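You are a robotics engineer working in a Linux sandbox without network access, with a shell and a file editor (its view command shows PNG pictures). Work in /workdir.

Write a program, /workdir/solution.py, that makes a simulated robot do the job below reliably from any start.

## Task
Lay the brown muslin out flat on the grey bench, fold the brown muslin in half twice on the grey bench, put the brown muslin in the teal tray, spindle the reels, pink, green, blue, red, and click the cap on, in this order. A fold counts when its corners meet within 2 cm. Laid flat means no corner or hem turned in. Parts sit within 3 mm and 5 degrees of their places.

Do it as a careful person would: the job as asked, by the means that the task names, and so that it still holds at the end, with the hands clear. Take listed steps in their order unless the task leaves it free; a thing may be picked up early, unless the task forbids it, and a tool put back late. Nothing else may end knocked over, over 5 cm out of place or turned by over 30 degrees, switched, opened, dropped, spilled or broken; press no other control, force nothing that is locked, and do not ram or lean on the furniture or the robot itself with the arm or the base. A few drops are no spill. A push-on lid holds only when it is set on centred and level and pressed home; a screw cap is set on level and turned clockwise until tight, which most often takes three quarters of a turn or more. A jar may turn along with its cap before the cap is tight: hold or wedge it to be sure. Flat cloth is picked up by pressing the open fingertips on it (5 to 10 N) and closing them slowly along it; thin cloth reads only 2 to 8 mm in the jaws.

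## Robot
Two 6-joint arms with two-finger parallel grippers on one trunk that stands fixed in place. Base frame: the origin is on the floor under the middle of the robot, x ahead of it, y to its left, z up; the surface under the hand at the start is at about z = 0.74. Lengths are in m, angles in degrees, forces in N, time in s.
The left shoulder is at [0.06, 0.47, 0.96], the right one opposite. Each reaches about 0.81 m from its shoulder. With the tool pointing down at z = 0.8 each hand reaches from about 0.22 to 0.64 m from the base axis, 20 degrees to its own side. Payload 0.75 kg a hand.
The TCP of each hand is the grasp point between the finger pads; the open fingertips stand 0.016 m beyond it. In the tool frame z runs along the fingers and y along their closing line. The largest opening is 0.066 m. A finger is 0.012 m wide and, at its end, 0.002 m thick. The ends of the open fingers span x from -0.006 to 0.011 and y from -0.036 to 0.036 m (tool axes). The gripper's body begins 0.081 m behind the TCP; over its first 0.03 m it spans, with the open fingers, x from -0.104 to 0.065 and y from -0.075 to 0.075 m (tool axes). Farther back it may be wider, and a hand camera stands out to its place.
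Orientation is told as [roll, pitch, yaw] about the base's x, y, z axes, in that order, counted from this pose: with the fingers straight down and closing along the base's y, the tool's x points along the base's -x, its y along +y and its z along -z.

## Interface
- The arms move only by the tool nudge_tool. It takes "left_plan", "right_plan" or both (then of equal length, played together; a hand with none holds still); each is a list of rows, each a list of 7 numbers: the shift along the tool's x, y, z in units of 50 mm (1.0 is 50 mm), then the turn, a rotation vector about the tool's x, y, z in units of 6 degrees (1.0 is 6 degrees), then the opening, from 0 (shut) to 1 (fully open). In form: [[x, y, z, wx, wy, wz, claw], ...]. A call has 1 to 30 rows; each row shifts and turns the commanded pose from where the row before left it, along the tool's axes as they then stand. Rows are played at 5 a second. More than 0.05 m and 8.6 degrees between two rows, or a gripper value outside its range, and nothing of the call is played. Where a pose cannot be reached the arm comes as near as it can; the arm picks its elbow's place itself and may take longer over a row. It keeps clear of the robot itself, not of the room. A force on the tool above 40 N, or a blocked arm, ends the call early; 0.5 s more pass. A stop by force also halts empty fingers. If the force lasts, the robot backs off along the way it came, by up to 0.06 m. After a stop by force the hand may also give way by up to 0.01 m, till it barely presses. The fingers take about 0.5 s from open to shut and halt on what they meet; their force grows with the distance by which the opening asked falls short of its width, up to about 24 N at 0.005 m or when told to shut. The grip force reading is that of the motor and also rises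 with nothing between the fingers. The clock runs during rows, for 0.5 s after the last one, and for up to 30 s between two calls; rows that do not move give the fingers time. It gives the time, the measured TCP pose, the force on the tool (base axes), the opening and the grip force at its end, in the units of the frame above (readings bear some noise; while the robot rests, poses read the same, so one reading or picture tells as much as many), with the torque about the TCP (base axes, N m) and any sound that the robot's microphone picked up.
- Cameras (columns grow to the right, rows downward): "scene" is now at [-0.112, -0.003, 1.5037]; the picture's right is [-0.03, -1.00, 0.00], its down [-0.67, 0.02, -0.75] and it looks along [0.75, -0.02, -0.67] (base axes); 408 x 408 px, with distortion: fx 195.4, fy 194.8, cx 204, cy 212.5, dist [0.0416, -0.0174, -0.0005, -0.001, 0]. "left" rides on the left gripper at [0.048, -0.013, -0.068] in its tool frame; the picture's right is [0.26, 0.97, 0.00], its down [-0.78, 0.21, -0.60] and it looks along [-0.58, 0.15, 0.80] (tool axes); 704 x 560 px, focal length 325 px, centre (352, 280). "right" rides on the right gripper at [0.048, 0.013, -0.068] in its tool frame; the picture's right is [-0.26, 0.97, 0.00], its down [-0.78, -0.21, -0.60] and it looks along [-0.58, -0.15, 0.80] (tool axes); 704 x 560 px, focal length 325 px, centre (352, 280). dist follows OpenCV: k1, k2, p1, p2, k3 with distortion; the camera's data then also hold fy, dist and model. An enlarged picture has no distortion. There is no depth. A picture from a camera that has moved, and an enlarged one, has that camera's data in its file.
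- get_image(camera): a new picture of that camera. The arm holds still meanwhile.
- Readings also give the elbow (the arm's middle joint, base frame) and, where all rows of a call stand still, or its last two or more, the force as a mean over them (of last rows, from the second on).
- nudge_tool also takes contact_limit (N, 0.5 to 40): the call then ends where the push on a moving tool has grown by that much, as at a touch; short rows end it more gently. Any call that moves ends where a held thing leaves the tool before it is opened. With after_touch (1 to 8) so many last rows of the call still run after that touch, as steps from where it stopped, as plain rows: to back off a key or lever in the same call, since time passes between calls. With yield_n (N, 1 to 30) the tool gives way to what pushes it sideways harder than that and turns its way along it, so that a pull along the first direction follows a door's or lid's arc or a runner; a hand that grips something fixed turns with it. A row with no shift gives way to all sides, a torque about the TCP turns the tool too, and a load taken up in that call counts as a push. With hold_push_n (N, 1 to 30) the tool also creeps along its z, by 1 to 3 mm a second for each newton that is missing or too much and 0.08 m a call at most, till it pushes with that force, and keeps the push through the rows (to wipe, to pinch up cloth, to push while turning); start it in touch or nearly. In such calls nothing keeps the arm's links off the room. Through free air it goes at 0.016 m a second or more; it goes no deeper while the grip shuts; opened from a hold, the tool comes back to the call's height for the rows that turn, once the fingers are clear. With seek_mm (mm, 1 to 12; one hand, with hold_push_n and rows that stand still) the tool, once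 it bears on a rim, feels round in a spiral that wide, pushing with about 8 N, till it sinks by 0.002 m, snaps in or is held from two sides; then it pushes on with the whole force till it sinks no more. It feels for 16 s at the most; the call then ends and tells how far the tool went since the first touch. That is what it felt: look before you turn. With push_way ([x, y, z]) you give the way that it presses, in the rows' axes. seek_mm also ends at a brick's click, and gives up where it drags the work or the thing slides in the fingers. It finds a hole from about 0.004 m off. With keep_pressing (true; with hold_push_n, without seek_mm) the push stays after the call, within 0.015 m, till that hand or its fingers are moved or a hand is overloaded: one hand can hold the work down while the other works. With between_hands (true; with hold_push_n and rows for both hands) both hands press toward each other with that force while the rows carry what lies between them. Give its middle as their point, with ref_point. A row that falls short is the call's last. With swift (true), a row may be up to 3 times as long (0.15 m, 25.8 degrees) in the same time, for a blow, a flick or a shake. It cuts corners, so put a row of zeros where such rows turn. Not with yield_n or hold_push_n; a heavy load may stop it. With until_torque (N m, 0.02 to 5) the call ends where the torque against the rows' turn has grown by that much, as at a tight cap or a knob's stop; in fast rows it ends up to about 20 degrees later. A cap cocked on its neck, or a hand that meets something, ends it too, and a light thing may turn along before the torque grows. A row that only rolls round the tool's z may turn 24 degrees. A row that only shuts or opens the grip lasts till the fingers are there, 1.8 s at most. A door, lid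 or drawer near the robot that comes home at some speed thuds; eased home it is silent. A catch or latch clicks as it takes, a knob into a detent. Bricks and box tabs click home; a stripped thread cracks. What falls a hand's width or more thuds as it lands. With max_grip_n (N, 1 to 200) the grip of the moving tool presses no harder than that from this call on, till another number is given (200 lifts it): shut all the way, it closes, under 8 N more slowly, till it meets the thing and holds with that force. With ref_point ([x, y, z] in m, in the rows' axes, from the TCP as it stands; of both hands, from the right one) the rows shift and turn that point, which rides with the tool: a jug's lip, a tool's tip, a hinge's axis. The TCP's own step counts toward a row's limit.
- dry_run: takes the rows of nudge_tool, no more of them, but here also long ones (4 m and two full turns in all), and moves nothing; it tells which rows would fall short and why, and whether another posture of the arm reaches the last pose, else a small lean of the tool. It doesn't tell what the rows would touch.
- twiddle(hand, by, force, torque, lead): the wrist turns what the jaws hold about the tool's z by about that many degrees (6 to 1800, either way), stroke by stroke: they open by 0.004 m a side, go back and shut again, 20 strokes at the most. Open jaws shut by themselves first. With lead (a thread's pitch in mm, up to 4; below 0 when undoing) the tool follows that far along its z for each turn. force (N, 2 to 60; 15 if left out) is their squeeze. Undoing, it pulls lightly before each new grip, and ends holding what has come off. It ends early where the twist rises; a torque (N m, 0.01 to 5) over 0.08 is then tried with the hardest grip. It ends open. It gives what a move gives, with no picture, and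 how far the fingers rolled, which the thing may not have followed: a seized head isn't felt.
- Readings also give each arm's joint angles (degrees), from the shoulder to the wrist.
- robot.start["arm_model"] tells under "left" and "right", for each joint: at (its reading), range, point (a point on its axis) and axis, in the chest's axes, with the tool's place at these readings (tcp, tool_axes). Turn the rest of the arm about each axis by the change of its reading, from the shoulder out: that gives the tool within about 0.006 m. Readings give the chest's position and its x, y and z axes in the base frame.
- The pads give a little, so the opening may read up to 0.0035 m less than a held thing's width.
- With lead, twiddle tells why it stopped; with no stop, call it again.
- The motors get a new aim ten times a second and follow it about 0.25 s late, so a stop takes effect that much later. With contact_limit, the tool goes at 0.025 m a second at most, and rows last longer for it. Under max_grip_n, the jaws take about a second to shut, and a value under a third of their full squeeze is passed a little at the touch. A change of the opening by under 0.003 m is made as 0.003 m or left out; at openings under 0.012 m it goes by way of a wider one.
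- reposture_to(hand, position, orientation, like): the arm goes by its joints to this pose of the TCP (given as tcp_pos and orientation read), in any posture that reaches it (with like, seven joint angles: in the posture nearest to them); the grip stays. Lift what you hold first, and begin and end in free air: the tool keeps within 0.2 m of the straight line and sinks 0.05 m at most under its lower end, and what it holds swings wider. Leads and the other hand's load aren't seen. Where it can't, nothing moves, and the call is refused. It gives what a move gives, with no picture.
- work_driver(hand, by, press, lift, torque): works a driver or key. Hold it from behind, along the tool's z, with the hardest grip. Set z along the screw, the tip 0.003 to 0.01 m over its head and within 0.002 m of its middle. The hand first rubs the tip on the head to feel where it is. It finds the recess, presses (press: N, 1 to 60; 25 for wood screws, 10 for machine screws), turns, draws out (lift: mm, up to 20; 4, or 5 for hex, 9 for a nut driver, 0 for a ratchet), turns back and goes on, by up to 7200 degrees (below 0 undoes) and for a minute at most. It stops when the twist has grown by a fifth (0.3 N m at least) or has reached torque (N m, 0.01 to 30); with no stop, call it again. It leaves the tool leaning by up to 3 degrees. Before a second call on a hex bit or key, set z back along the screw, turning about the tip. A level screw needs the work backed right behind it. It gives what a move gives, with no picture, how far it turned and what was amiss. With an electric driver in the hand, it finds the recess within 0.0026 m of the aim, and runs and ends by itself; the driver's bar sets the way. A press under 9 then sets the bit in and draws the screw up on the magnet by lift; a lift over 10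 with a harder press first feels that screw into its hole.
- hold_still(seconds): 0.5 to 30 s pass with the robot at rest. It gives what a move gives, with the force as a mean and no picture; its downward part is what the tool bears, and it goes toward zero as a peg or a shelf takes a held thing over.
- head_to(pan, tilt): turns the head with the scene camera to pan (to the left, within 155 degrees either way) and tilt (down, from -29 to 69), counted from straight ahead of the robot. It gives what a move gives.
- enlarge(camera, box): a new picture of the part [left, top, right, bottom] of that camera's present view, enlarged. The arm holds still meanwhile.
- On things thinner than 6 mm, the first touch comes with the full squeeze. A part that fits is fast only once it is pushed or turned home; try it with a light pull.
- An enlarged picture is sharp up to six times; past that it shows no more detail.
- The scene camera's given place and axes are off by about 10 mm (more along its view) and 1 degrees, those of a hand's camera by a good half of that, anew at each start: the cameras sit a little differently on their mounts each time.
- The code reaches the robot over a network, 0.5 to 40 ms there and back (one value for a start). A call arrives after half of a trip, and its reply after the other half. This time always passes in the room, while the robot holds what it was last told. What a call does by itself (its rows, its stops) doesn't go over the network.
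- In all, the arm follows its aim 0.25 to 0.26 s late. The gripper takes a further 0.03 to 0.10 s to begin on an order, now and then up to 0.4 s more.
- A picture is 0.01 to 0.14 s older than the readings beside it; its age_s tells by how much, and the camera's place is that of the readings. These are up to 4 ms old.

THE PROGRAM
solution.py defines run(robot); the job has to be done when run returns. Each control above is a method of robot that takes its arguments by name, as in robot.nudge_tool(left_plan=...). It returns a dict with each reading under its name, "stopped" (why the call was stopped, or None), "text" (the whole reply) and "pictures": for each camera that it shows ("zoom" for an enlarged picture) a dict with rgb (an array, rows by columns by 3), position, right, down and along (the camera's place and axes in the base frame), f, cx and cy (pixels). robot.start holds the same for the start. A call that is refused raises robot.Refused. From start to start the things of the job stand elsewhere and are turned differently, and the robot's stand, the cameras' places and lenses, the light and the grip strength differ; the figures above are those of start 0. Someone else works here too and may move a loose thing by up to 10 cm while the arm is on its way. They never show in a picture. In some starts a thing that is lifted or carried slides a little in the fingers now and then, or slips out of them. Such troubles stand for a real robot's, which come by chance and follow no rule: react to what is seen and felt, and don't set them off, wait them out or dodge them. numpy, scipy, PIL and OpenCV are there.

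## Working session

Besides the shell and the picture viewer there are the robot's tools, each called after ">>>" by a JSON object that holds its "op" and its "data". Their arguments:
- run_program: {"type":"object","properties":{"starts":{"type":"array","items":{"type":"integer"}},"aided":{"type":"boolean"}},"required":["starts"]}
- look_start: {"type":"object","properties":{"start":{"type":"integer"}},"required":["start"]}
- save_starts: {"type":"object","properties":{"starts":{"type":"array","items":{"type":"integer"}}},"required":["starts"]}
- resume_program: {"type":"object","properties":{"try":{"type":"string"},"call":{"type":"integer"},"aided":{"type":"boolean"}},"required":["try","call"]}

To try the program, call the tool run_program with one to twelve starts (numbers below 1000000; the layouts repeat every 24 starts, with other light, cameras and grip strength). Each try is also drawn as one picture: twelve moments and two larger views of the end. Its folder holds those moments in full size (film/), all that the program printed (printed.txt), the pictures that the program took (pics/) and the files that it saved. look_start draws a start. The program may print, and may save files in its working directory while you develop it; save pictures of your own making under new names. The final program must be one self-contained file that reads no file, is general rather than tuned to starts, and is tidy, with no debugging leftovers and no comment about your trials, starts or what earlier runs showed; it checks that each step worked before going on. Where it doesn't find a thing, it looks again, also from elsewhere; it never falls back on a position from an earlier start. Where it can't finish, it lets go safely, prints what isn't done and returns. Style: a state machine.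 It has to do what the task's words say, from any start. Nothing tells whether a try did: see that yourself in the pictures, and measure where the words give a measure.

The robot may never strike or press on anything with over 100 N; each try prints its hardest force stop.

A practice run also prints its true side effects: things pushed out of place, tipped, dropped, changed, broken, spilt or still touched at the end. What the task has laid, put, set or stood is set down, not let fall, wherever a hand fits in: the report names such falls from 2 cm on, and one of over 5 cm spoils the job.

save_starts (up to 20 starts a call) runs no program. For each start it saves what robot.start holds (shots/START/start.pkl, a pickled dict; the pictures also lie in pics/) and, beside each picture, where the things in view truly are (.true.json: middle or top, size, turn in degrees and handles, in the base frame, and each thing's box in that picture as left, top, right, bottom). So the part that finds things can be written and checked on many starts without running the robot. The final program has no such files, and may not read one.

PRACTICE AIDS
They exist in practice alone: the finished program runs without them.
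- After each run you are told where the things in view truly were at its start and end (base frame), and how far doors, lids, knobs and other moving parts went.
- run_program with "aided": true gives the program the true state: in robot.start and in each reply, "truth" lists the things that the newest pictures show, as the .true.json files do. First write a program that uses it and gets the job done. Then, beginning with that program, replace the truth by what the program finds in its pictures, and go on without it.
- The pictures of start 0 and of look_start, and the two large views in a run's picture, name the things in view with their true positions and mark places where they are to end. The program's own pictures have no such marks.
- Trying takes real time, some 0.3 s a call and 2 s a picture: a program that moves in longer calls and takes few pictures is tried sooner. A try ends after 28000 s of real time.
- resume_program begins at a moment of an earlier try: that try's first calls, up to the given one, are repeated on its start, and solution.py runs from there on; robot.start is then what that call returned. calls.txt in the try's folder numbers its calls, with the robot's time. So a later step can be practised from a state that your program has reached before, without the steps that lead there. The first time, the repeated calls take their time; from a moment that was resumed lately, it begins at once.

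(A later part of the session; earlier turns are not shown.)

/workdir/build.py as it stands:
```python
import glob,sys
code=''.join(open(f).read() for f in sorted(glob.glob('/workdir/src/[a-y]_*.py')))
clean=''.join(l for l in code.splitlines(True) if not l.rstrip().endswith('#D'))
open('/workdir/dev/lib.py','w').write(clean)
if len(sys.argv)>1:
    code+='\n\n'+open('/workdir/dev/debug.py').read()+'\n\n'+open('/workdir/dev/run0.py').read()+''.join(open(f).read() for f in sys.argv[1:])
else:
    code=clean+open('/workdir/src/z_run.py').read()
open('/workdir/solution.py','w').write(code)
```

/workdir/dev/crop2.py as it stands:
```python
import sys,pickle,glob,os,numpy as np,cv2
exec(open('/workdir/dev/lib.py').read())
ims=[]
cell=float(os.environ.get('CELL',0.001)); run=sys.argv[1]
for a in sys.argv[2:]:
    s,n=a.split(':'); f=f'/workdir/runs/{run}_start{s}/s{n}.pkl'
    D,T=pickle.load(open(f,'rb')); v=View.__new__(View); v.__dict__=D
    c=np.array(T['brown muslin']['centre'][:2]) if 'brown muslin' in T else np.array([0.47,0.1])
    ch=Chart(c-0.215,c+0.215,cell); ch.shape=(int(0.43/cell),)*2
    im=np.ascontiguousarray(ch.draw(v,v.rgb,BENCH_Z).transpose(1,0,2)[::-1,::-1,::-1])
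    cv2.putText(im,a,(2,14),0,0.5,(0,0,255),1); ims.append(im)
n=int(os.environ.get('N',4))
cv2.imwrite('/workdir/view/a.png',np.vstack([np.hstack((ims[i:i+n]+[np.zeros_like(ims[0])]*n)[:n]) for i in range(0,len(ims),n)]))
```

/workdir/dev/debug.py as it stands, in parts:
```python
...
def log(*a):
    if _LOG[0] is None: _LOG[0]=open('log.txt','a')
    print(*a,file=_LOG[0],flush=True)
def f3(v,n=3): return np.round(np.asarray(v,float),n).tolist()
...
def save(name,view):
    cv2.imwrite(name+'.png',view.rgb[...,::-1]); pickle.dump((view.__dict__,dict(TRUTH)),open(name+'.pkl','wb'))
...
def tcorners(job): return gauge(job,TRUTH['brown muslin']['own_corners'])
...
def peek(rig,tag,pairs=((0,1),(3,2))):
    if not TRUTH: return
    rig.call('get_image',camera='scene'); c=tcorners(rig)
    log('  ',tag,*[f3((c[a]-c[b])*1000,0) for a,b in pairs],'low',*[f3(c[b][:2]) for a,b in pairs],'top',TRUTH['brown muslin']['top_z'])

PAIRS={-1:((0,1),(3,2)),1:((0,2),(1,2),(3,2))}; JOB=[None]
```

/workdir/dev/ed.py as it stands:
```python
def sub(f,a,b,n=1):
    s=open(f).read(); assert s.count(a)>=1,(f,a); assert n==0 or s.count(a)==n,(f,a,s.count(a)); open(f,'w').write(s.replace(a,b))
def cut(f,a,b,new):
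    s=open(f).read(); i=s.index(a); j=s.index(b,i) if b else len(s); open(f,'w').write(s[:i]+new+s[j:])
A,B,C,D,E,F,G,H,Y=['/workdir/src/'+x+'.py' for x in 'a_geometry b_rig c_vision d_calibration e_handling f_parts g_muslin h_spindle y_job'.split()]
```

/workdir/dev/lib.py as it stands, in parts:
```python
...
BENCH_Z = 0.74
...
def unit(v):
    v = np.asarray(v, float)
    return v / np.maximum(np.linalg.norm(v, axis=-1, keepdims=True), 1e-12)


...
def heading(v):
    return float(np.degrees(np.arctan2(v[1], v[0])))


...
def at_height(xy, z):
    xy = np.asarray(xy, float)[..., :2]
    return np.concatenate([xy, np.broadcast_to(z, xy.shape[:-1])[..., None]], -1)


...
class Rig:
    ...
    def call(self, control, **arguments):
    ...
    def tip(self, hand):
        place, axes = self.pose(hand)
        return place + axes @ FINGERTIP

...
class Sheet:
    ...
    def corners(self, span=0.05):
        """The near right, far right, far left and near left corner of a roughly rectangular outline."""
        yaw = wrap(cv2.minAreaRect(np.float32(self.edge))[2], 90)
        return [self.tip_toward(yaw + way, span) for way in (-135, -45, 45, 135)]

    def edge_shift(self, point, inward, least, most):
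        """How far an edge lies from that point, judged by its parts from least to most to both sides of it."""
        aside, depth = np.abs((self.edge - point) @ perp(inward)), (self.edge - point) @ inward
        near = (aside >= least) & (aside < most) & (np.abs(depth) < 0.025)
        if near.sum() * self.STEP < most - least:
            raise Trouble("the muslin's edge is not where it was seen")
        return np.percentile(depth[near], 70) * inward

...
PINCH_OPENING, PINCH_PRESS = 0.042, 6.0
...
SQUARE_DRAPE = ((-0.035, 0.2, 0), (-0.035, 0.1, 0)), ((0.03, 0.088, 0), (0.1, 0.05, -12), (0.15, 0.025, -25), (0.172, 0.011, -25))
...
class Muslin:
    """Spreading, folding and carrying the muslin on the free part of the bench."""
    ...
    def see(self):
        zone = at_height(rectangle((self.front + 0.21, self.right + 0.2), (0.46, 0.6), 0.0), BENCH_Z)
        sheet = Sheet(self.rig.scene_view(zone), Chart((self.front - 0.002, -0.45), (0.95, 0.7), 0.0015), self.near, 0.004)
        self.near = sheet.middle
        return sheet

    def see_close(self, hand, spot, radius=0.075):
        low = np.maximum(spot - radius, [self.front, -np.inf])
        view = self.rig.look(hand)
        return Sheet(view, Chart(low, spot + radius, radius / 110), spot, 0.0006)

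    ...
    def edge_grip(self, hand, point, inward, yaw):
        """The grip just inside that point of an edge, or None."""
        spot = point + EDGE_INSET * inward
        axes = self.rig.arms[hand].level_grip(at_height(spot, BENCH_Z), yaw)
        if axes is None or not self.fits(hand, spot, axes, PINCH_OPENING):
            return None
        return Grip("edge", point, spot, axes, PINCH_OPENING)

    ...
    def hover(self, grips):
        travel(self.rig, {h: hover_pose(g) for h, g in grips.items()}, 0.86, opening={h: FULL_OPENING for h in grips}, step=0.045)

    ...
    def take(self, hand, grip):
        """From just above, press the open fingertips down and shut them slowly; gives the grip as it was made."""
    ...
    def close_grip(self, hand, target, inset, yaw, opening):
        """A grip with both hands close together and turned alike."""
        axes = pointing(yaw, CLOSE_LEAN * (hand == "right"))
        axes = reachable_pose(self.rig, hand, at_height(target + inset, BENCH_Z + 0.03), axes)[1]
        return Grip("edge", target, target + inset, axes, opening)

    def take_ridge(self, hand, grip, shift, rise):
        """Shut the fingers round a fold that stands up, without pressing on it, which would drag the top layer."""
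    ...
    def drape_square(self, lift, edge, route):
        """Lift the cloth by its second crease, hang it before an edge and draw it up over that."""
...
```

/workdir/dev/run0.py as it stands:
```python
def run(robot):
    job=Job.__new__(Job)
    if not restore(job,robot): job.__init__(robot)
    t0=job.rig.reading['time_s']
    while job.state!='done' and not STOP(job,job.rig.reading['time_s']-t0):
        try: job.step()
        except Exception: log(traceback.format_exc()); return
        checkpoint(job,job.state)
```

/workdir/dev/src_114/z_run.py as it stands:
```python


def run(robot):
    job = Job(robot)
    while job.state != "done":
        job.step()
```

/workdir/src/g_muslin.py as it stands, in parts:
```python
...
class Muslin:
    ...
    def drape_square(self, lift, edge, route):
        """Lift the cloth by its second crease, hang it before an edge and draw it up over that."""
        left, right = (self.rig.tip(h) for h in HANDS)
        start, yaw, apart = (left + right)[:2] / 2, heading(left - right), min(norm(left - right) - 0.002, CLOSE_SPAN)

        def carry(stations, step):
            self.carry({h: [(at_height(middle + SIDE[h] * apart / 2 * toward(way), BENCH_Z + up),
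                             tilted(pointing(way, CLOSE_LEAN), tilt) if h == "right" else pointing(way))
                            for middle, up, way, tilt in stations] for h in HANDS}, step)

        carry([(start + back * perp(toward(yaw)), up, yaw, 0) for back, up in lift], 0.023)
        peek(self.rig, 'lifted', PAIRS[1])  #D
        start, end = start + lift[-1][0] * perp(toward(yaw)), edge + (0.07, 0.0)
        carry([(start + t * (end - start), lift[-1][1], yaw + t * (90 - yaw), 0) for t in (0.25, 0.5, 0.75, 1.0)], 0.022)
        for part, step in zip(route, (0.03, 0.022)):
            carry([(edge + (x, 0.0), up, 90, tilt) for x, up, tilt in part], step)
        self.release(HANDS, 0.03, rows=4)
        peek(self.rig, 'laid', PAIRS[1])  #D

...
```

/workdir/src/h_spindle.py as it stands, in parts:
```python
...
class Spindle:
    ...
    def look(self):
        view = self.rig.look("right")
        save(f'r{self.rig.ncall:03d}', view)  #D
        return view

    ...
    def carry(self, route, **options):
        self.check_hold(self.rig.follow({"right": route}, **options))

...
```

```bash
cd /workdir && export OMP_NUM_THREADS=1 && N=3 CELL=0.0008 python dev/crop2.py 115 12:284 12:313 12:348 && python - <<'E'
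import cv2,numpy as np
a=cv2.imread('/workdir/view/a.png'); ims=[cv2.resize(cv2.imread(f'/workdir/runs/115_start12/{n}.png'),(a.shape[1]//3,427)) for n in ('g323','h326','g337')]
cv2.imwrite('/workdir/view/a.png',np.vstack([a,np.hstack(ims)]))
E
grep -hE 'lifted|laid|once|ridge|folded' runs/1{0[5-9],1[0-3]}_start*/log.txt | cut -c1-170 | tail -60
```

```text
   laid [11.0, 3.0, 0.0] [9.0, 2.0, 0.0] [-37.0, 30.0, 0.0] low [0.472, -0.125] [0.472, -0.125] [0.472, -0.125] top 0.76
   lifted [8.0, -3.0, 7.0] [3.0, 2.0, 1.0] [-10.0, 25.0, 26.0] low [0.397, -0.109] [0.397, -0.109] [0.397, -0.109] top 0.978
   laid [-8.0, -15.0, 0.0] [0.0, -7.0, 0.0] [-32.0, 30.0, 0.0] low [0.506, 0.106] [0.506, 0.106] [0.506, 0.106] top 0.765
   lifted [3.0, -15.0, 2.0] [4.0, -13.0, -1.0] [-1.0, 10.0, 7.0] low [0.295, 0.079] [0.295, 0.079] [0.295, 0.079] top 0.967
   lifted [0.0, -15.0, 2.0] [4.0, -10.0, -1.0] [-3.0, 8.0, 6.0] low [0.295, 0.076] [0.295, 0.076] [0.295, 0.076] top 0.964
   lifted [6.0, 4.0, 4.0] [2.0, 5.0, -1.0] [-13.0, -11.0, 22.0] low [0.368, -0.105] [0.368, -0.105] [0.368, -0.105] top 0.985
   lifted [5.0, 4.0, 1.0] [-0.0, 3.0, -2.0] [-6.0, -2.0, 3.0] low [0.386, -0.097] [0.386, -0.097] [0.386, -0.097] top 0.986
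== checkpoint 265 fold_once 416.4
   lifted [27.0, -2.0, 7.0] [17.0, 5.0, 44.0] low [0.472, -0.07] [0.507, 0.273] top 0.96
   once [5.0, -6.0, -12.0] [31.0, 6.0, -4.0] low [0.299, -0.12] [0.274, 0.226] top 0.758
   folded 1 [-12.0, -1.0, 17.0, -6.0] 1.06
```

View /workdir/view/a.png

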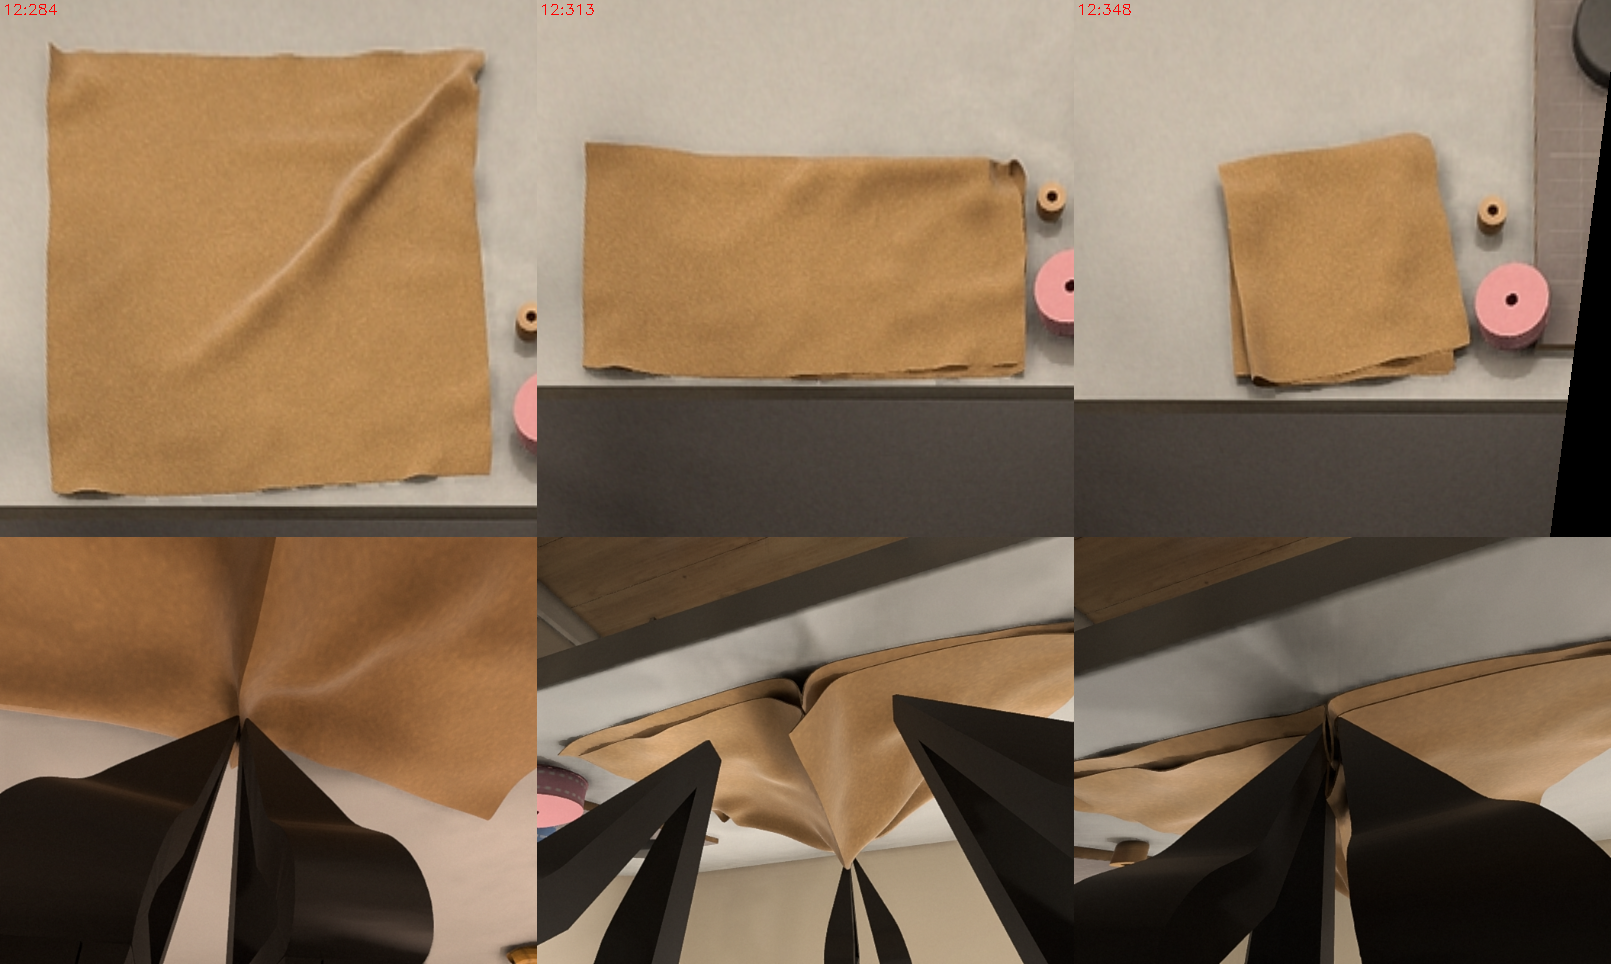

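```bash
cd /workdir && for d in $(grep -lE 'ridge' runs/*/log.txt runs/*/printed.txt 2>/dev/null); do echo $d; grep -hE 'lifted|laid|ridge|shut' $d | cut -c1-150 | tail -7; done 2>&1 | tail -90; ls runs | tail -50 | tr '\n' ' '
```

```text
runs/104_start14/log.txt
  shut [146 t242.1] left tip[0.464, 0.2411, 0.7638] lean0 F[0.7, 0.1, -2.2] w0.0019
  shut [155 t251.1] right tip[0.4723, -0.0807, 0.762] lean0 F[0.8, 1.0, -2.4] w0.0018
   lifted [-20.0, -1.0, 3.0] [-17.0, -0.0, 2.0] low [0.485, -0.09] [0.472, 0.262] top 0.958
  shut [176 t287.6] left tip[0.4518, 0.0637, 0.7601] lean0 F[-0.3, 0.1, -2.3] w0.0023
  ridge [0.309, 0.062] [0.321, 0.062] [189 t298.1] right tip[0.3213, 0.0645, 0.7535] lean24 F[1.2, 5.6, -1.2] w0.042
  shut [191 t299.1] right tip[0.3208, 0.0632, 0.7512] lean24 F[1.8, 3.8, 0.5] w0.0029
   lifted [1.0, -13.0, 2.0] [5.0, -9.0, -1.0] [-2.0, 14.0, 7.0] low [0.297, 0.074] [0.297, 0.074] [0.297, 0.074] top 0.966
runs/115_start12/log.txt
   lifted [14.0, -13.0, -21.0] [16.0, -6.0, -4.0] [10.0, -5.0, -17.0] low [0.243, 0.124] [0.243, 0.124] [0.243, 0.124] top 0.963
   laid [-20.0, 16.0, -7.0] [1.0, 11.0, -6.0] [-17.0, 11.0, -7.0] low [0.269, -0.074] [0.269, -0.074] [0.269, -0.074] top 0.762
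  shut [359 t567.9] left tip[0.3956, 0.1066, 0.7602] lean0 F[1.6, -0.6, -2.0] w0.0019
  shut [377 t603.5] left tip[0.4753, 0.2161, 0.7598] lean0 F[-0.4, 0.2, -2.9] w0.0022
  shut [396 t643.5] left tip[0.3719, 0.1505, 0.7611] lean0 F[0.4, -0.6, -2.5] w0.0014
  shut [412 t669.6] right tip[0.3262, 0.1058, 0.7695] lean15 F[2.7, 6.8, -2.0] w0.0021
  shut [439 t703.9] left tip[0.4197, 0.1771, 0.7618] lean0 F[-0.1, -0.2, -2.5] w0.0018
100_start14 101_start14 102_start14 103_start14 104_start14 105_start14 106_start14 107_start14 108_start14 109_start14 110_start0 110_start1 110_start12 110_start2 110_start20 110_start3 110_start5 110_start7 111_start1 112_start1 113_start0 113_start1 113_start12 113_start2 113_start3 113_start7 114_start0 114_start1 114_start12 114_start2 114_start24 114_start25 114_start26 114_start27 114_start3 114_start31 114_start36 114_start7 115_start0 115_start1 115_start12 115_start14 115_start2 115_start25 115_start26 115_start28 115_start3 115_start31 115_start44 115_start7 
```

```bash
cd /workdir && export OMP_NUM_THREADS=1 && cat > dev/t44.py <<'E'
def STOP(job,t): return job.state!='fold_twice'
def _pop():
    L=open('/workdir/dev/queue.txt').read().splitlines(); open('/workdir/dev/queue.txt','w').write('\n'.join(L[1:])); return eval('dict('+L[0]+')')
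def fold2(self, sheet):
    V=dict(opening=0.042,inset=0.012,lift=((0,0.062),),rise=0.007,bite=0.016,press=6.0); V.update(_pop()); print(V)
    global PINCH_PRESS; PINCH_PRESS=V['press']
    near_right, far_right, far_left, near_left = (tip.corner for tip in sheet.corners())
    crease, hems = (far_left + far_right) / 2, (near_left + near_right) / 2
    along = unit(crease - hems)
    left = self.edge_grip("left", crease, -along, heading(along))
    left = left._replace(spot=crease-V['inset']*along, opening=V['opening'])
    right = self.close_grip("right", hems, V['bite'] * along, heading(along), PINCH_OPENING)
    self.hover({"left": left, "right": right})
    def pk(tag):
        self.rig.call('get_image',camera='scene'); c=tcorners(self.rig); print(tag,f3((c[0]-c[1])*1000,0),f3((c[3]-c[2])*1000,0),'|',f3((c[0]-c[2])*1000,0),f3((c[1]-c[2])*1000,0),f3(c[1][:2]),f3(c[2][:2]))
    pk('before')
    left = self.take("left", left); pk('pinched')
    self.carry({"left": [(at_height(left.spot+b*along, BENCH_Z + u), left.axes) for b,u in V['lift']]}, 0.012); pk('raised')
    shift=self.see_close("right", right.spot).edge_shift(hems+V.get('exp',0)*along, along, 0.03, 0.06)+V.get('exp',0)*along; print('shift',f3(shift))
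    self.take_ridge("right", right, shift, V['rise']); pk('ridge')
    self.drape_square(((0.0, 0.11), (0.0, 0.2)), np.array([self.front, self.right + 0.095]), SQUARE_DRAPE); pk('laid')
    print([l for l in open('log.txt') if 'lifted' in l]); self.see()
Muslin.fold_twice=fold2
E
cat > dev/queue.txt <<'E'
opening=0.024,inset=0.006
opening=0.042,inset=0.005
opening=0.024,inset=0.012
opening=0.03,inset=0.008,lift=((0,0.12),(0.03,0.075)),exp=0.03
E
python build.py dev/t44.py
```

```text
(no output)
```

>>> {"op": "resume_program", "data": {"try": "115_start12", "call": 312, "aided": true}}

```text
start 12: the program ran to its end; ended at 557 s after 50 calls; force stops 0; side effects: ck tray was pushed out of place; picture: runs/116_start12/film.png
truly, at the start (base frame, m): brown muslin middle [0.494, 0.033, 0.765], its own corners [[0.455, 0.028, 0.743], [0.511, -0.055, 0.751], [0.499, 0.109, 0.772], [0.479, 0.162, 0.741]], 17% lying open; grey bench top [0.63, 0.085, 0.74], turned -90.0 degrees; tray top [0.469, 0.299, 0.745], turned -88.0 degrees; pink lace reel middle [0.295, -0.105, 0.756], turned 167.0 degrees; green lace reel middle [0.37, -0.334, 0.756], turned 179.0 degrees; blue lace reel middle [0.344, -0.193, 0.76], turned -66.0 degrees; red lace reel middle [0.32, -0.268, 0.76], turned -90.0 degrees; wooden end cap middle [0.37, -0.09, 0.749], turned -159.0 degrees; small project board middle [0.42, -0.22, 0.744], turned -90.0 degrees; reel spindle middle [0.51, -0.195, 0.805], turned -90.0 degrees; teal tray middle [0.469, 0.299, 0.755], turned -88.0 degrees
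truly, at the end (base frame, m): brown muslin middle [0.322, 0.039, 0.744], its own corners [[0.233, -0.041, 0.741], [0.254, -0.052, 0.744], [0.248, -0.05, 0.749], [0.235, -0.04, 0.742]], 26% lying open; grey bench top [0.63, 0.085, 0.74], turned -90.0 degrees; tray top [0.367, 0.623, 0.745], turned -90.0 degrees; pink lace reel middle [0.295, -0.105, 0.756], turned 167.0 degrees; green lace reel middle [0.37, -0.334, 0.756], turned 179.0 degrees; blue lace reel middle [0.344, -0.193, 0.76], turned -66.0 degrees; red lace reel middle [0.32, -0.268, 0.76], turned -90.0 degrees; wooden end cap middle [0.37, -0.09, 0.749], turned -159.0 degrees; teal tray middle [0.367, 0.623, 0.755], turned -90.0 degrees; small project board middle [0.42, -0.22, 0.744], turned -90.0 degrees; reel spindle middle [0.51, -0.195, 0.805], turned -90.0 degrees; yellow t-shirt middle [0.593, 0.6, 0.772], its own corners (two of the hem, then the upper outer ends) [[0.514, 0.595, 0.741], [0.586, 0.603, 0.741], [0.642, 0.501, 0.741], [0.538, 0.676, 0.741]], the middle of its top edge [0.677, 0.577, 0.745], 20% lying open
{'opening': 0.024, 'inset': 0.006, 'lift': ((0, 0.062),), 'rise': 0.007, 'bite': 0.016, 'press': 6.0}
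before [-7.0, 0.0, 1.0] [1.0, 2.0, -6.0] | [-3.0, -350.0, -2.0] [4.0, -350.0, -3.0] [0.245, -0.07] [0.241, 0.28]
pinched [-6.0, -1.0, 2.0] [-1.0, 2.0, -6.0] | [1.0, -343.0, -1.0] [7.0, -342.0, -3.0] [0.261, -0.067] [0.254, 0.275]
raised [-7.0, -1.0, 2.0] [-1.0, 3.0, -6.0] | [-0.0, -325.0, -1.0] [7.0, -324.0, -3.0] [0.274, -0.06] [0.267, 0.264]
shift [0.013, -0.0]
ridge [-7.0, -1.0, 2.0] [1.0, 7.0, -8.0] | [5.0, -309.0, -3.0] [12.0, -308.0, -5.0] [0.28, -0.054] [0.268, 0.254]
laid [-21.0, 11.0, -3.0] [-13.0, 10.0, -7.0] | [-15.0, 9.0, -8.0] [6.0, -2.0, -5.0] [0.252, -0.053] [0.246, -0.051]
['   lifted [-7.0, -22.0, -11.0] [-16.0, -11.0, 4.0] [-1.0, -11.0, -12.0] low [0.265, 0.115] [0.265, 0.115] [0.265, 0.115] top 0.959\n']
```

```bash
cat /workdir/dev/queue.txt
```

```text
opening=0.042,inset=0.005
opening=0.024,inset=0.012
opening=0.03,inset=0.008,lift=((0,0.12),(0.03,0.075)),exp=0.03
```

```bash
cd /workdir && cut -c1-200 runs/116_start12/log.txt | tail -22; ls runs/116_start12 runs/116_start12/pics runs/116_start12/film | tr '\n' ' '; tail -14 runs/116_start12/calls.txt | cut -c1-250
```

```text
restore /workdir/runs/115_start12/ck_0312_fold_twice.pkl 0.0011
s313 share 0.5 (0.237,-0.070 a95 c1.2 b2.7) (0.403,-0.070 a98 c1.4 b3.1) (0.421,0.278 a86 c1.0 b0.0) (0.243,0.280 a96 c0.7 b0.0)
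     true [[0.238, -0.07, 0.745], [0.245, -0.07, 0.744], [0.241, 0.28, 0.747], [0.242, 0.282, 0.741]] open 0.49 top 0.755
   folded 1 [-10.0, -3.0, 3.0, -2.0] 1.0
  pressed edge [0.403, 0.104] yaw 0 [322 t514.4] left tip[0.4028, 0.1032, 0.7441] lean0 F[1.6, -2.6, 11.4] w0.0238
  shut [324 t517.8] left tip[0.4011, 0.1033, 0.7603] lean0 F[-0.4, -0.3, -2.9] w0.0
  pressed edge [0.403, 0.104] yaw 0 [331 t523.3] left tip[0.4027, 0.1037, 0.7443] lean0 F[1.3, -0.5, 8.8] w0.023
  shut [333 t526.6] left tip[0.4015, 0.1043, 0.7636] lean1 F[-0.8, -1.2, -2.3] w0.0014
  ridge [0.256, 0.105] [0.013, -0.0] [348 t536.3] right tip[0.2695, 0.105, 0.7563] lean24 F[-2.4, -5.6, 2.1] w0.0419
  shut [349 t537.2] right tip[0.2688, 0.1068, 0.7562] lean24 F[0.3, 2.7, 2.0] w0.0027
   lifted [-7.0, -22.0, -11.0] [-16.0, -11.0, 4.0] [-1.0, -11.0, -12.0] low [0.265, 0.115] [0.265, 0.115] [0.265, 0.115] top 0.959
   laid [-15.0, 9.0, -8.0] [6.0, -2.0, -5.0] [-13.0, 10.0, -7.0] low [0.246, -0.051] [0.246, -0.051] [0.246, -0.051] top 0.767
s362 share 0.27 (0.232,-0.047 a96 c3.6 b5.5) (0.428,-0.043 a84 c1.1 b4.6) (0.410,0.119 a113 c2.4 b4.2) (0.234,0.124 a97 c1.2 b3.9)
     true [[0.231, -0.042, 0.741], [0.252, -0.053, 0.744], [0.246, -0.051, 0.749], [0.233, -0.041, 0.742]] open 0.26 top 0.767
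== checkpoint 362 fetch_tray 556.6
runs/116_start12: calls.txt ck.txt ck_0362_fetch_tray.pkl film film.png g324.pkl g324.png g333.pkl g333.png g349.pkl g349.png h316.pkl h316.png h327.pkl h327.png h338.pkl h338.png log.txt pics printed.txt s313.pkl s313.png s362.pkl s362.png solution.py  runs/116_start12/film: 00_0s.png 01_39s.png 02_67s.png 03_103s.png 04_133s.png 05_192s.png 06_241s.png 07_340s.png 08_423s.png 09_527s.png 10_540s.png 11_557s.png  runs/116_start12/pics: 356_scene.json 356_scene.png 357_zoom.json 357_zoom.png 359_scene.json 359_scene.png 360_left.json 360_left.png 369_left.json 369_left.png 371_left.json 371_left.png 378_left.json 378_left.png 379_scene.json 379_scene.png 381_scene.json 381_scene.png 382_right.json 382_right.png 394_right.json 394_right.png 395_scene.json 395_scene.png 397_scene.json 397_scene.png 404_scene.json 404_scene.png 405_scene.json 405_scene.png 406_zoom.json 406_zoom.png 349 537.2 s nudge_tool
350 537.2 s get_image
351 537.3 s get_image
352 539.7 s nudge_tool
353 539.7 s get_image
354 543.9 s nudge_tool
355 546.1 s nudge_tool
356 549.1 s nudge_tool
357 550.6 s nudge_tool
358 551.9 s nudge_tool
359 556.6 s nudge_tool
360 556.6 s get_image
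361 556.6 s get_image
362 556.6 s enlarge
```

View /workdir/runs/116_start12/film.png

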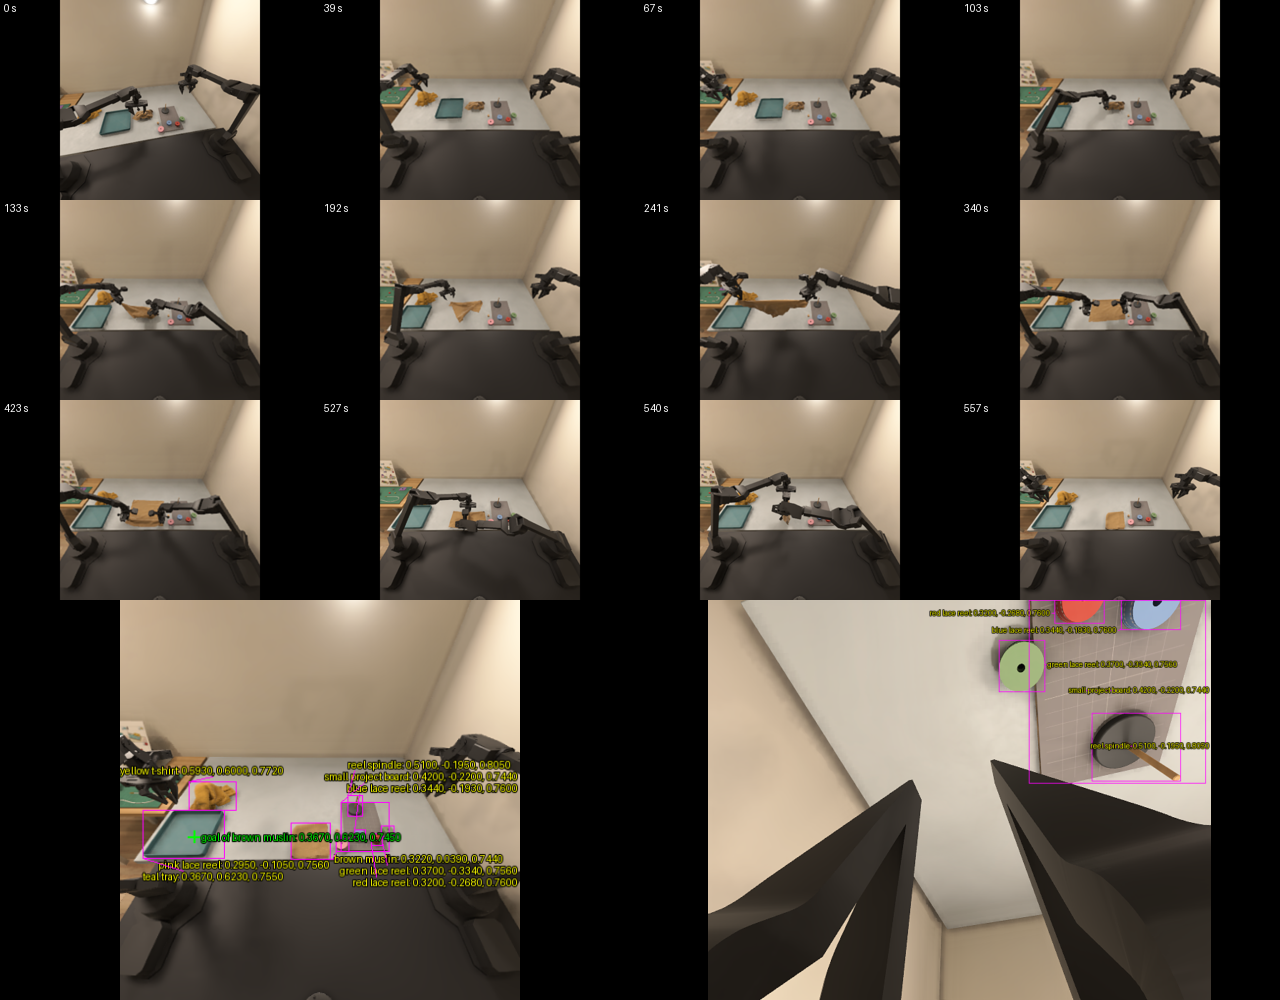

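```bash
cd /workdir && python - <<'E'
import cv2,numpy as np
def c(f): return cv2.resize(cv2.imread(f)[80:380,200:560],None,fx=2,fy=2,interpolation=cv2.INTER_CUBIC)
a=[c('runs/116_start12/h338.png'),c('runs/116_start12/g349.png')]
import glob
print(glob.glob('runs/104_start14/*.png'))
b=[c('runs/115_start12/h326.png'),c('runs/115_start12/g337.png')]
cv2.imwrite('view/a.png',np.vstack([np.hstack(a),np.hstack(b)]))
E
```

```text
['runs/104_start14/g189.png', 'runs/104_start14/s165.png', 'runs/104_start14/s137.png', 'runs/104_start14/h139.png', 'runs/104_start14/g176.png', 'runs/104_start14/h179.png', 'runs/104_start14/h167.png', 'runs/104_start14/g191.png', 'runs/104_start14/g146.png', 'runs/104_start14/h148.png', 'runs/104_start14/film.png', 'runs/104_start14/g155.png']
```

View /workdir/view/a.png

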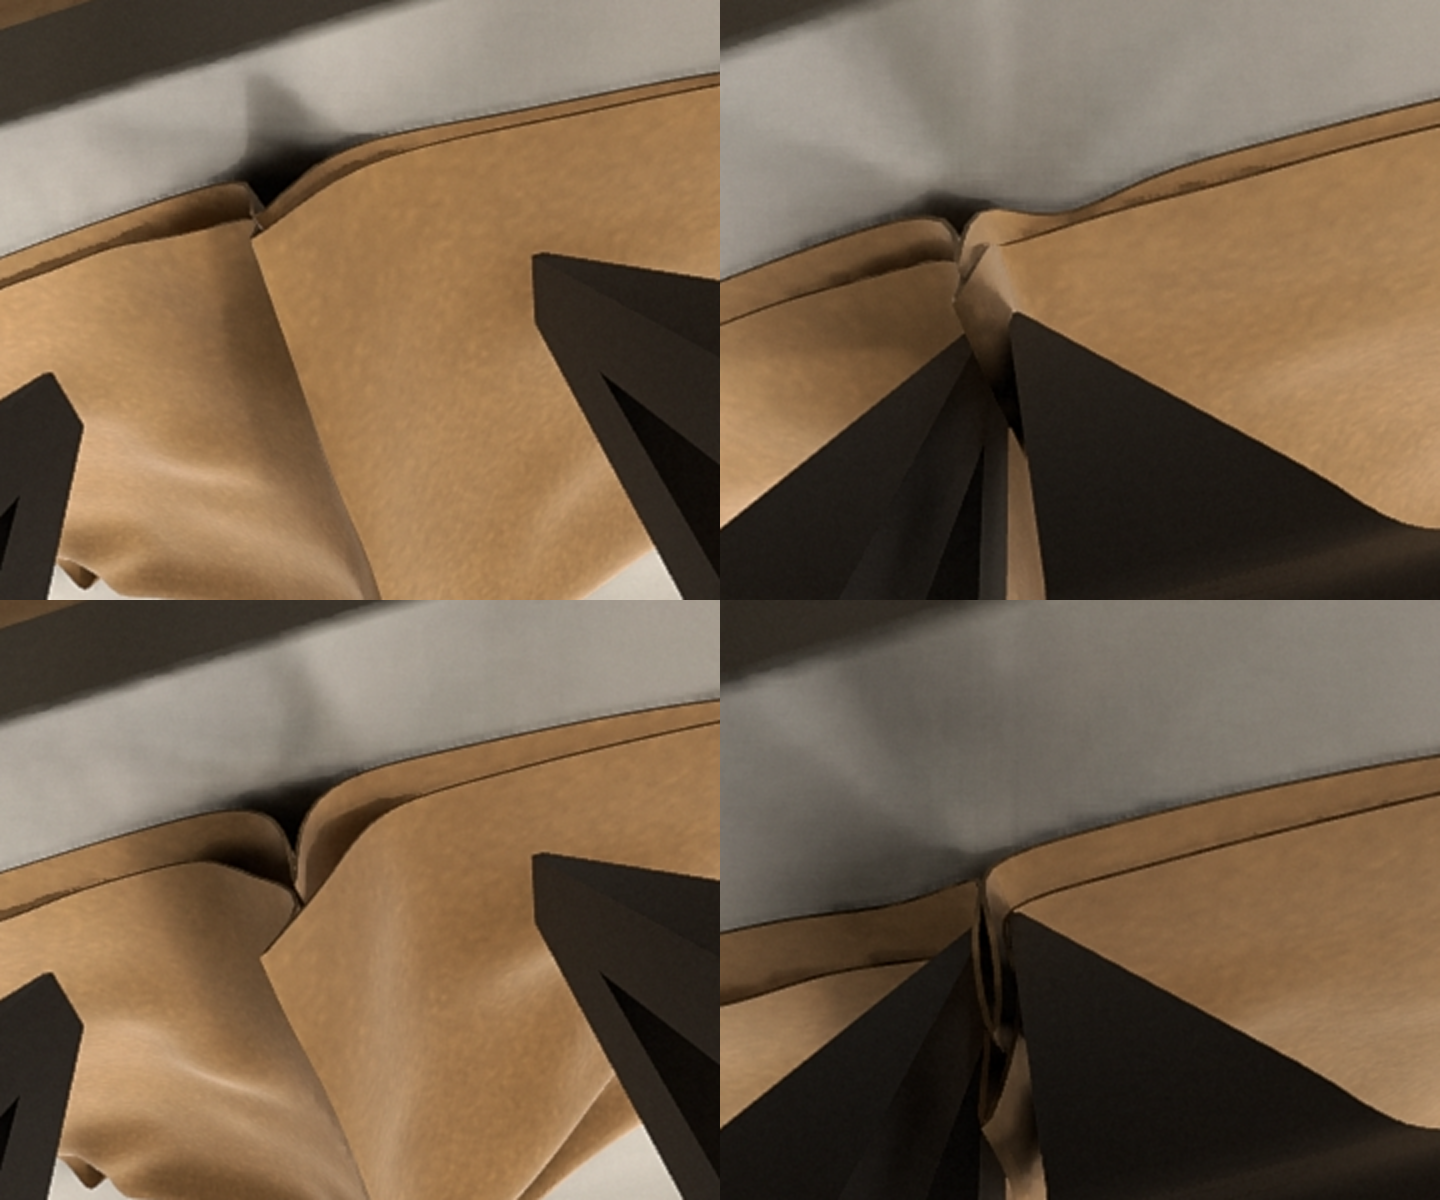

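```bash
cd /workdir && export OMP_NUM_THREADS=1 && python - <<'E'
exec(open('/workdir/dev/ed.py').read())
sub(G,"        peek(self.rig, 'lifted', PAIRS[1])  #D\n","        peek(self.rig, 'lifted', PAIRS[1]); log('  lifted w', self.rig.opening('left'), self.rig.opening('right'), f3(self.rig.tip('left') - self.rig.tip('right'))); save(f'g{self.rig.ncall:03d}', self.rig.look('right'))  #D\n")
sub('/workdir/dev/t44.py',"print([l for l in open('log.txt') if 'lifted' in l])","print(*[l[:130] for l in open('log.txt') if 'lifted' in l or 'ridge' in l or 'shut' in l],sep='')")
E
cat > dev/queue.txt <<'E'
opening=0.026,inset=0.010,lift=((0,0.09),),rise=0.005,exp=0.015
opening=0.03,inset=0.010,lift=((0,0.12),(0.03,0.085)),rise=0.005,exp=0.05
E
python build.py dev/t44.py
```

```text
(no output)
```

>>> {"op": "resume_program", "data": {"try": "115_start12", "call": 312, "aided": true}}

```text
start 12: the program ran to its end; ended at 561 s after 61 calls; force stops 0; side effects: ck tray was pushed out of place; picture: runs/117_start12/film.png
truly, at the start (base frame, m): brown muslin middle [0.494, 0.033, 0.765], its own corners [[0.455, 0.028, 0.743], [0.511, -0.055, 0.751], [0.499, 0.109, 0.772], [0.479, 0.162, 0.741]], 17% lying open; grey bench top [0.63, 0.085, 0.74], turned -90.0 degrees; tray top [0.469, 0.299, 0.745], turned -88.0 degrees; pink lace reel middle [0.295, -0.105, 0.756], turned 167.0 degrees; green lace reel middle [0.37, -0.334, 0.756], turned 179.0 degrees; blue lace reel middle [0.344, -0.193, 0.76], turned -66.0 degrees; red lace reel middle [0.32, -0.268, 0.76], turned -90.0 degrees; wooden end cap middle [0.37, -0.09, 0.749], turned -159.0 degrees; small project board middle [0.42, -0.22, 0.744], turned -90.0 degrees; reel spindle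 middle [0.51, -0.195, 0.805], turned -90.0 degrees; teal tray middle [0.469, 0.299, 0.755], turned -88.0 degrees
truly, at the end (base frame, m): brown muslin middle [0.359, 0.099, 0.747], its own corners [[0.279, -0.053, 0.747], [0.288, -0.042, 0.743], [0.308, 0.254, 0.748], [0.307, 0.263, 0.741]], 40% lying open; grey bench top [0.63, 0.085, 0.74], turned -90.0 degrees; tray top [0.367, 0.623, 0.745], turned -90.0 degrees; pink lace reel middle [0.295, -0.105, 0.756], turned 167.0 degrees; green lace reel middle [0.37, -0.334, 0.756], turned 179.0 degrees; blue lace reel middle [0.344, -0.193, 0.76], turned -66.0 degrees; red lace reel middle [0.32, -0.268, 0.76], turned -90.0 degrees; wooden end cap middle [0.37, -0.09, 0.749], turned -159.0 degrees; teal tray middle [0.367, 0.623, 0.755], turned -90.0 degrees; small project board middle [0.42, -0.22, 0.744], turned -90.0 degrees; reel spindle middle [0.51, -0.195, 0.805], turned -90.0 degrees; yellow t-shirt middle [0.593, 0.6, 0.772], its own corners (two of the hem, then the upper outer ends) [[0.514, 0.595, 0.741], [0.586, 0.603, 0.741], [0.642, 0.501, 0.741], [0.538, 0.676, 0.741]], the middle of its top edge [0.677, 0.577, 0.745], 20% lying open
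{'opening': 0.026, 'inset': 0.01, 'lift': ((0, 0.09),), 'rise': 0.005, 'bite': 0.016, 'press': 6.0, 'exp': 0.015}
before [-7.0, 0.0, 1.0] [1.0, 2.0, -6.0] | [-3.0, -350.0, -2.0] [4.0, -350.0, -3.0] [0.245, -0.07] [0.241, 0.28]
pinched [-8.0, -1.0, 2.0] [1.0, 2.0, -5.0] | [-11.0, -347.0, 0.0] [-3.0, -346.0, -2.0] [0.256, -0.069] [0.259, 0.277]
raised [-9.0, -8.0, 4.0] [-1.0, 6.0, -5.0] | [-19.0, -324.0, 1.0] [-10.0, -316.0, -3.0] [0.279, -0.054] [0.289, 0.262]
shift [0.012, -0.0]
```

>>> {"op": "resume_program", "data": {"try": "115_start12", "call": 312, "aided": true}}

```text
start 12: the program ran to its end; ended at 560 s after 53 calls; force stops 0; side effects: ck tray was pushed out of place; picture: runs/118_start12/film.png
truly, at the start (base frame, m): brown muslin middle [0.494, 0.033, 0.765], its own corners [[0.455, 0.028, 0.743], [0.511, -0.055, 0.751], [0.499, 0.109, 0.772], [0.479, 0.162, 0.741]], 17% lying open; grey bench top [0.63, 0.085, 0.74], turned -90.0 degrees; tray top [0.469, 0.299, 0.745], turned -88.0 degrees; pink lace reel middle [0.295, -0.105, 0.756], turned 167.0 degrees; green lace reel middle [0.37, -0.334, 0.756], turned 179.0 degrees; blue lace reel middle [0.344, -0.193, 0.76], turned -66.0 degrees; red lace reel middle [0.32, -0.268, 0.76], turned -90.0 degrees; wooden end cap middle [0.37, -0.09, 0.749], turned -159.0 degrees; small project board middle [0.42, -0.22, 0.744], turned -90.0 degrees; reel spindle middle [0.51, -0.195, 0.805], turned -90.0 degrees; teal tray middle [0.469, 0.299, 0.755], turned -88.0 degrees
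truly, at the end (base frame, m): brown muslin middle [0.349, 0.031, 0.748], its own corners [[0.317, -0.086, 0.741], [0.334, -0.065, 0.741], [0.314, -0.065, 0.748], [0.297, -0.057, 0.743]], 22% lying open; grey bench top [0.63, 0.085, 0.74], turned -90.0 degrees; tray top [0.367, 0.623, 0.745], turned -90.0 degrees; pink lace reel middle [0.295, -0.105, 0.756], turned 167.0 degrees; green lace reel middle [0.37, -0.334, 0.756], turned 179.0 degrees; blue lace reel middle [0.344, -0.193, 0.76], turned -66.0 degrees; red lace reel middle [0.32, -0.268, 0.76], turned -90.0 degrees; wooden end cap middle [0.37, -0.09, 0.749], turned -159.0 degrees; teal tray middle [0.367, 0.623, 0.755], turned -90.0 degrees; small project board middle [0.42, -0.22, 0.744], turned -90.0 degrees; reel spindle middle [0.51, -0.195, 0.805], turned -90.0 degrees; yellow t-shirt middle [0.593, 0.6, 0.772], its own corners (two of the hem, then the upper outer ends) [[0.514, 0.595, 0.741], [0.586, 0.603, 0.741], [0.642, 0.501, 0.741], [0.538, 0.676, 0.741]], the middle of its top edge [0.677, 0.577, 0.745], 20% lying open
{'opening': 0.03, 'inset': 0.01, 'lift': ((0, 0.12), (0.03, 0.085)), 'rise': 0.005, 'bite': 0.016, 'press': 6.0, 'exp': 0.05}
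before [-7.0, 0.0, 1.0] [1.0, 2.0, -6.0] | [-3.0, -350.0, -2.0] [4.0, -350.0, -3.0] [0.245, -0.07] [0.241, 0.28]
pinched [-7.0, -2.0, 2.0] [-1.0, 7.0, -7.0] | [1.0, -335.0, -2.0] [8.0, -333.0, -4.0] [0.265, -0.064] [0.257, 0.269]
raised [-6.0, -7.0, 1.0] [0.0, 13.0, -8.0] | [-5.0, -234.0, -5.0] [1.0, -227.0, -6.0] [0.307, -0.019] [0.306, 0.208]
shift [0.058, -0.0]
ridge [-3.0, -16.0, 7.0] [-2.0, 11.0, -8.0] | [-7.0, -207.0, 0.0] [-4.0, -191.0, -7.0] [0.3, 0.009] [0.304, 0.2]
laid [-17.0, -21.0, 0.0] [-17.0, 8.0, -5.0] | [3.0, -21.0, -7.0] [20.0, -0.0, -7.0] [0.332, -0.066] [0.312, -0.066]
  shut [324 t517.4] left tip[0.3973, 0.1039, 0.7616] lean0 F[0.1, -0.8, -2.9] w0.0
  shut [335 t526.9] left tip[0.3952, 0.1043, 0.7638] lean0 F[-0.3, -0.1, -1.9] w0.0018
  ridge [0.255, 0.105] [0.058, -0.0] [350 t538.6] right tip[0.3124, 0.1025, 0.7479] lean24 F[2.7, 7.3, -0.5] w0.0419
  shut [351 t539.7] right tip[0.3128, 0.1055, 0.7556] lean24 F[0.3, 1.0, 0.5] w0.0034
   lifted [-24.0, -37.0, 4.0] [-11.0, -17.0, 20.0] [6.0, -1.0, -15.0] low [0.291, 0.093] [0.291, 0.093] [0.291, 0.093] top 0.974
  lifted w 0.0018 0.0034 [0.136, -0.002, -0.011]
```

```bash
cd /workdir; cat > dev/gv.py <<'E'
import cv2,numpy as np,sys,glob
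def c(f): return cv2.resize(cv2.imread(f)[60:400,180:580],None,fx=1.2,fy=1.2,interpolation=cv2.INTER_CUBIC)
rows=[]
for d in sys.argv[1:]:
    g=sorted(glob.glob(f'runs/{d}/g*.png')); h=sorted(glob.glob(f'runs/{d}/h*.png')); s=sorted(glob.glob(f'runs/{d}/s[0-9]*.png'))
    r=[c(h[-1]),c(g[-2]),c(g[-1])]; r.append(cv2.resize(cv2.imread(s[-1]),r[0].shape[1::-1])); rows.append(np.hstack(r))
cv2.imwrite('view/a.png',np.vstack(rows))
E
python dev/gv.py 117_start12 118_start12
```

```text
(no output)
```

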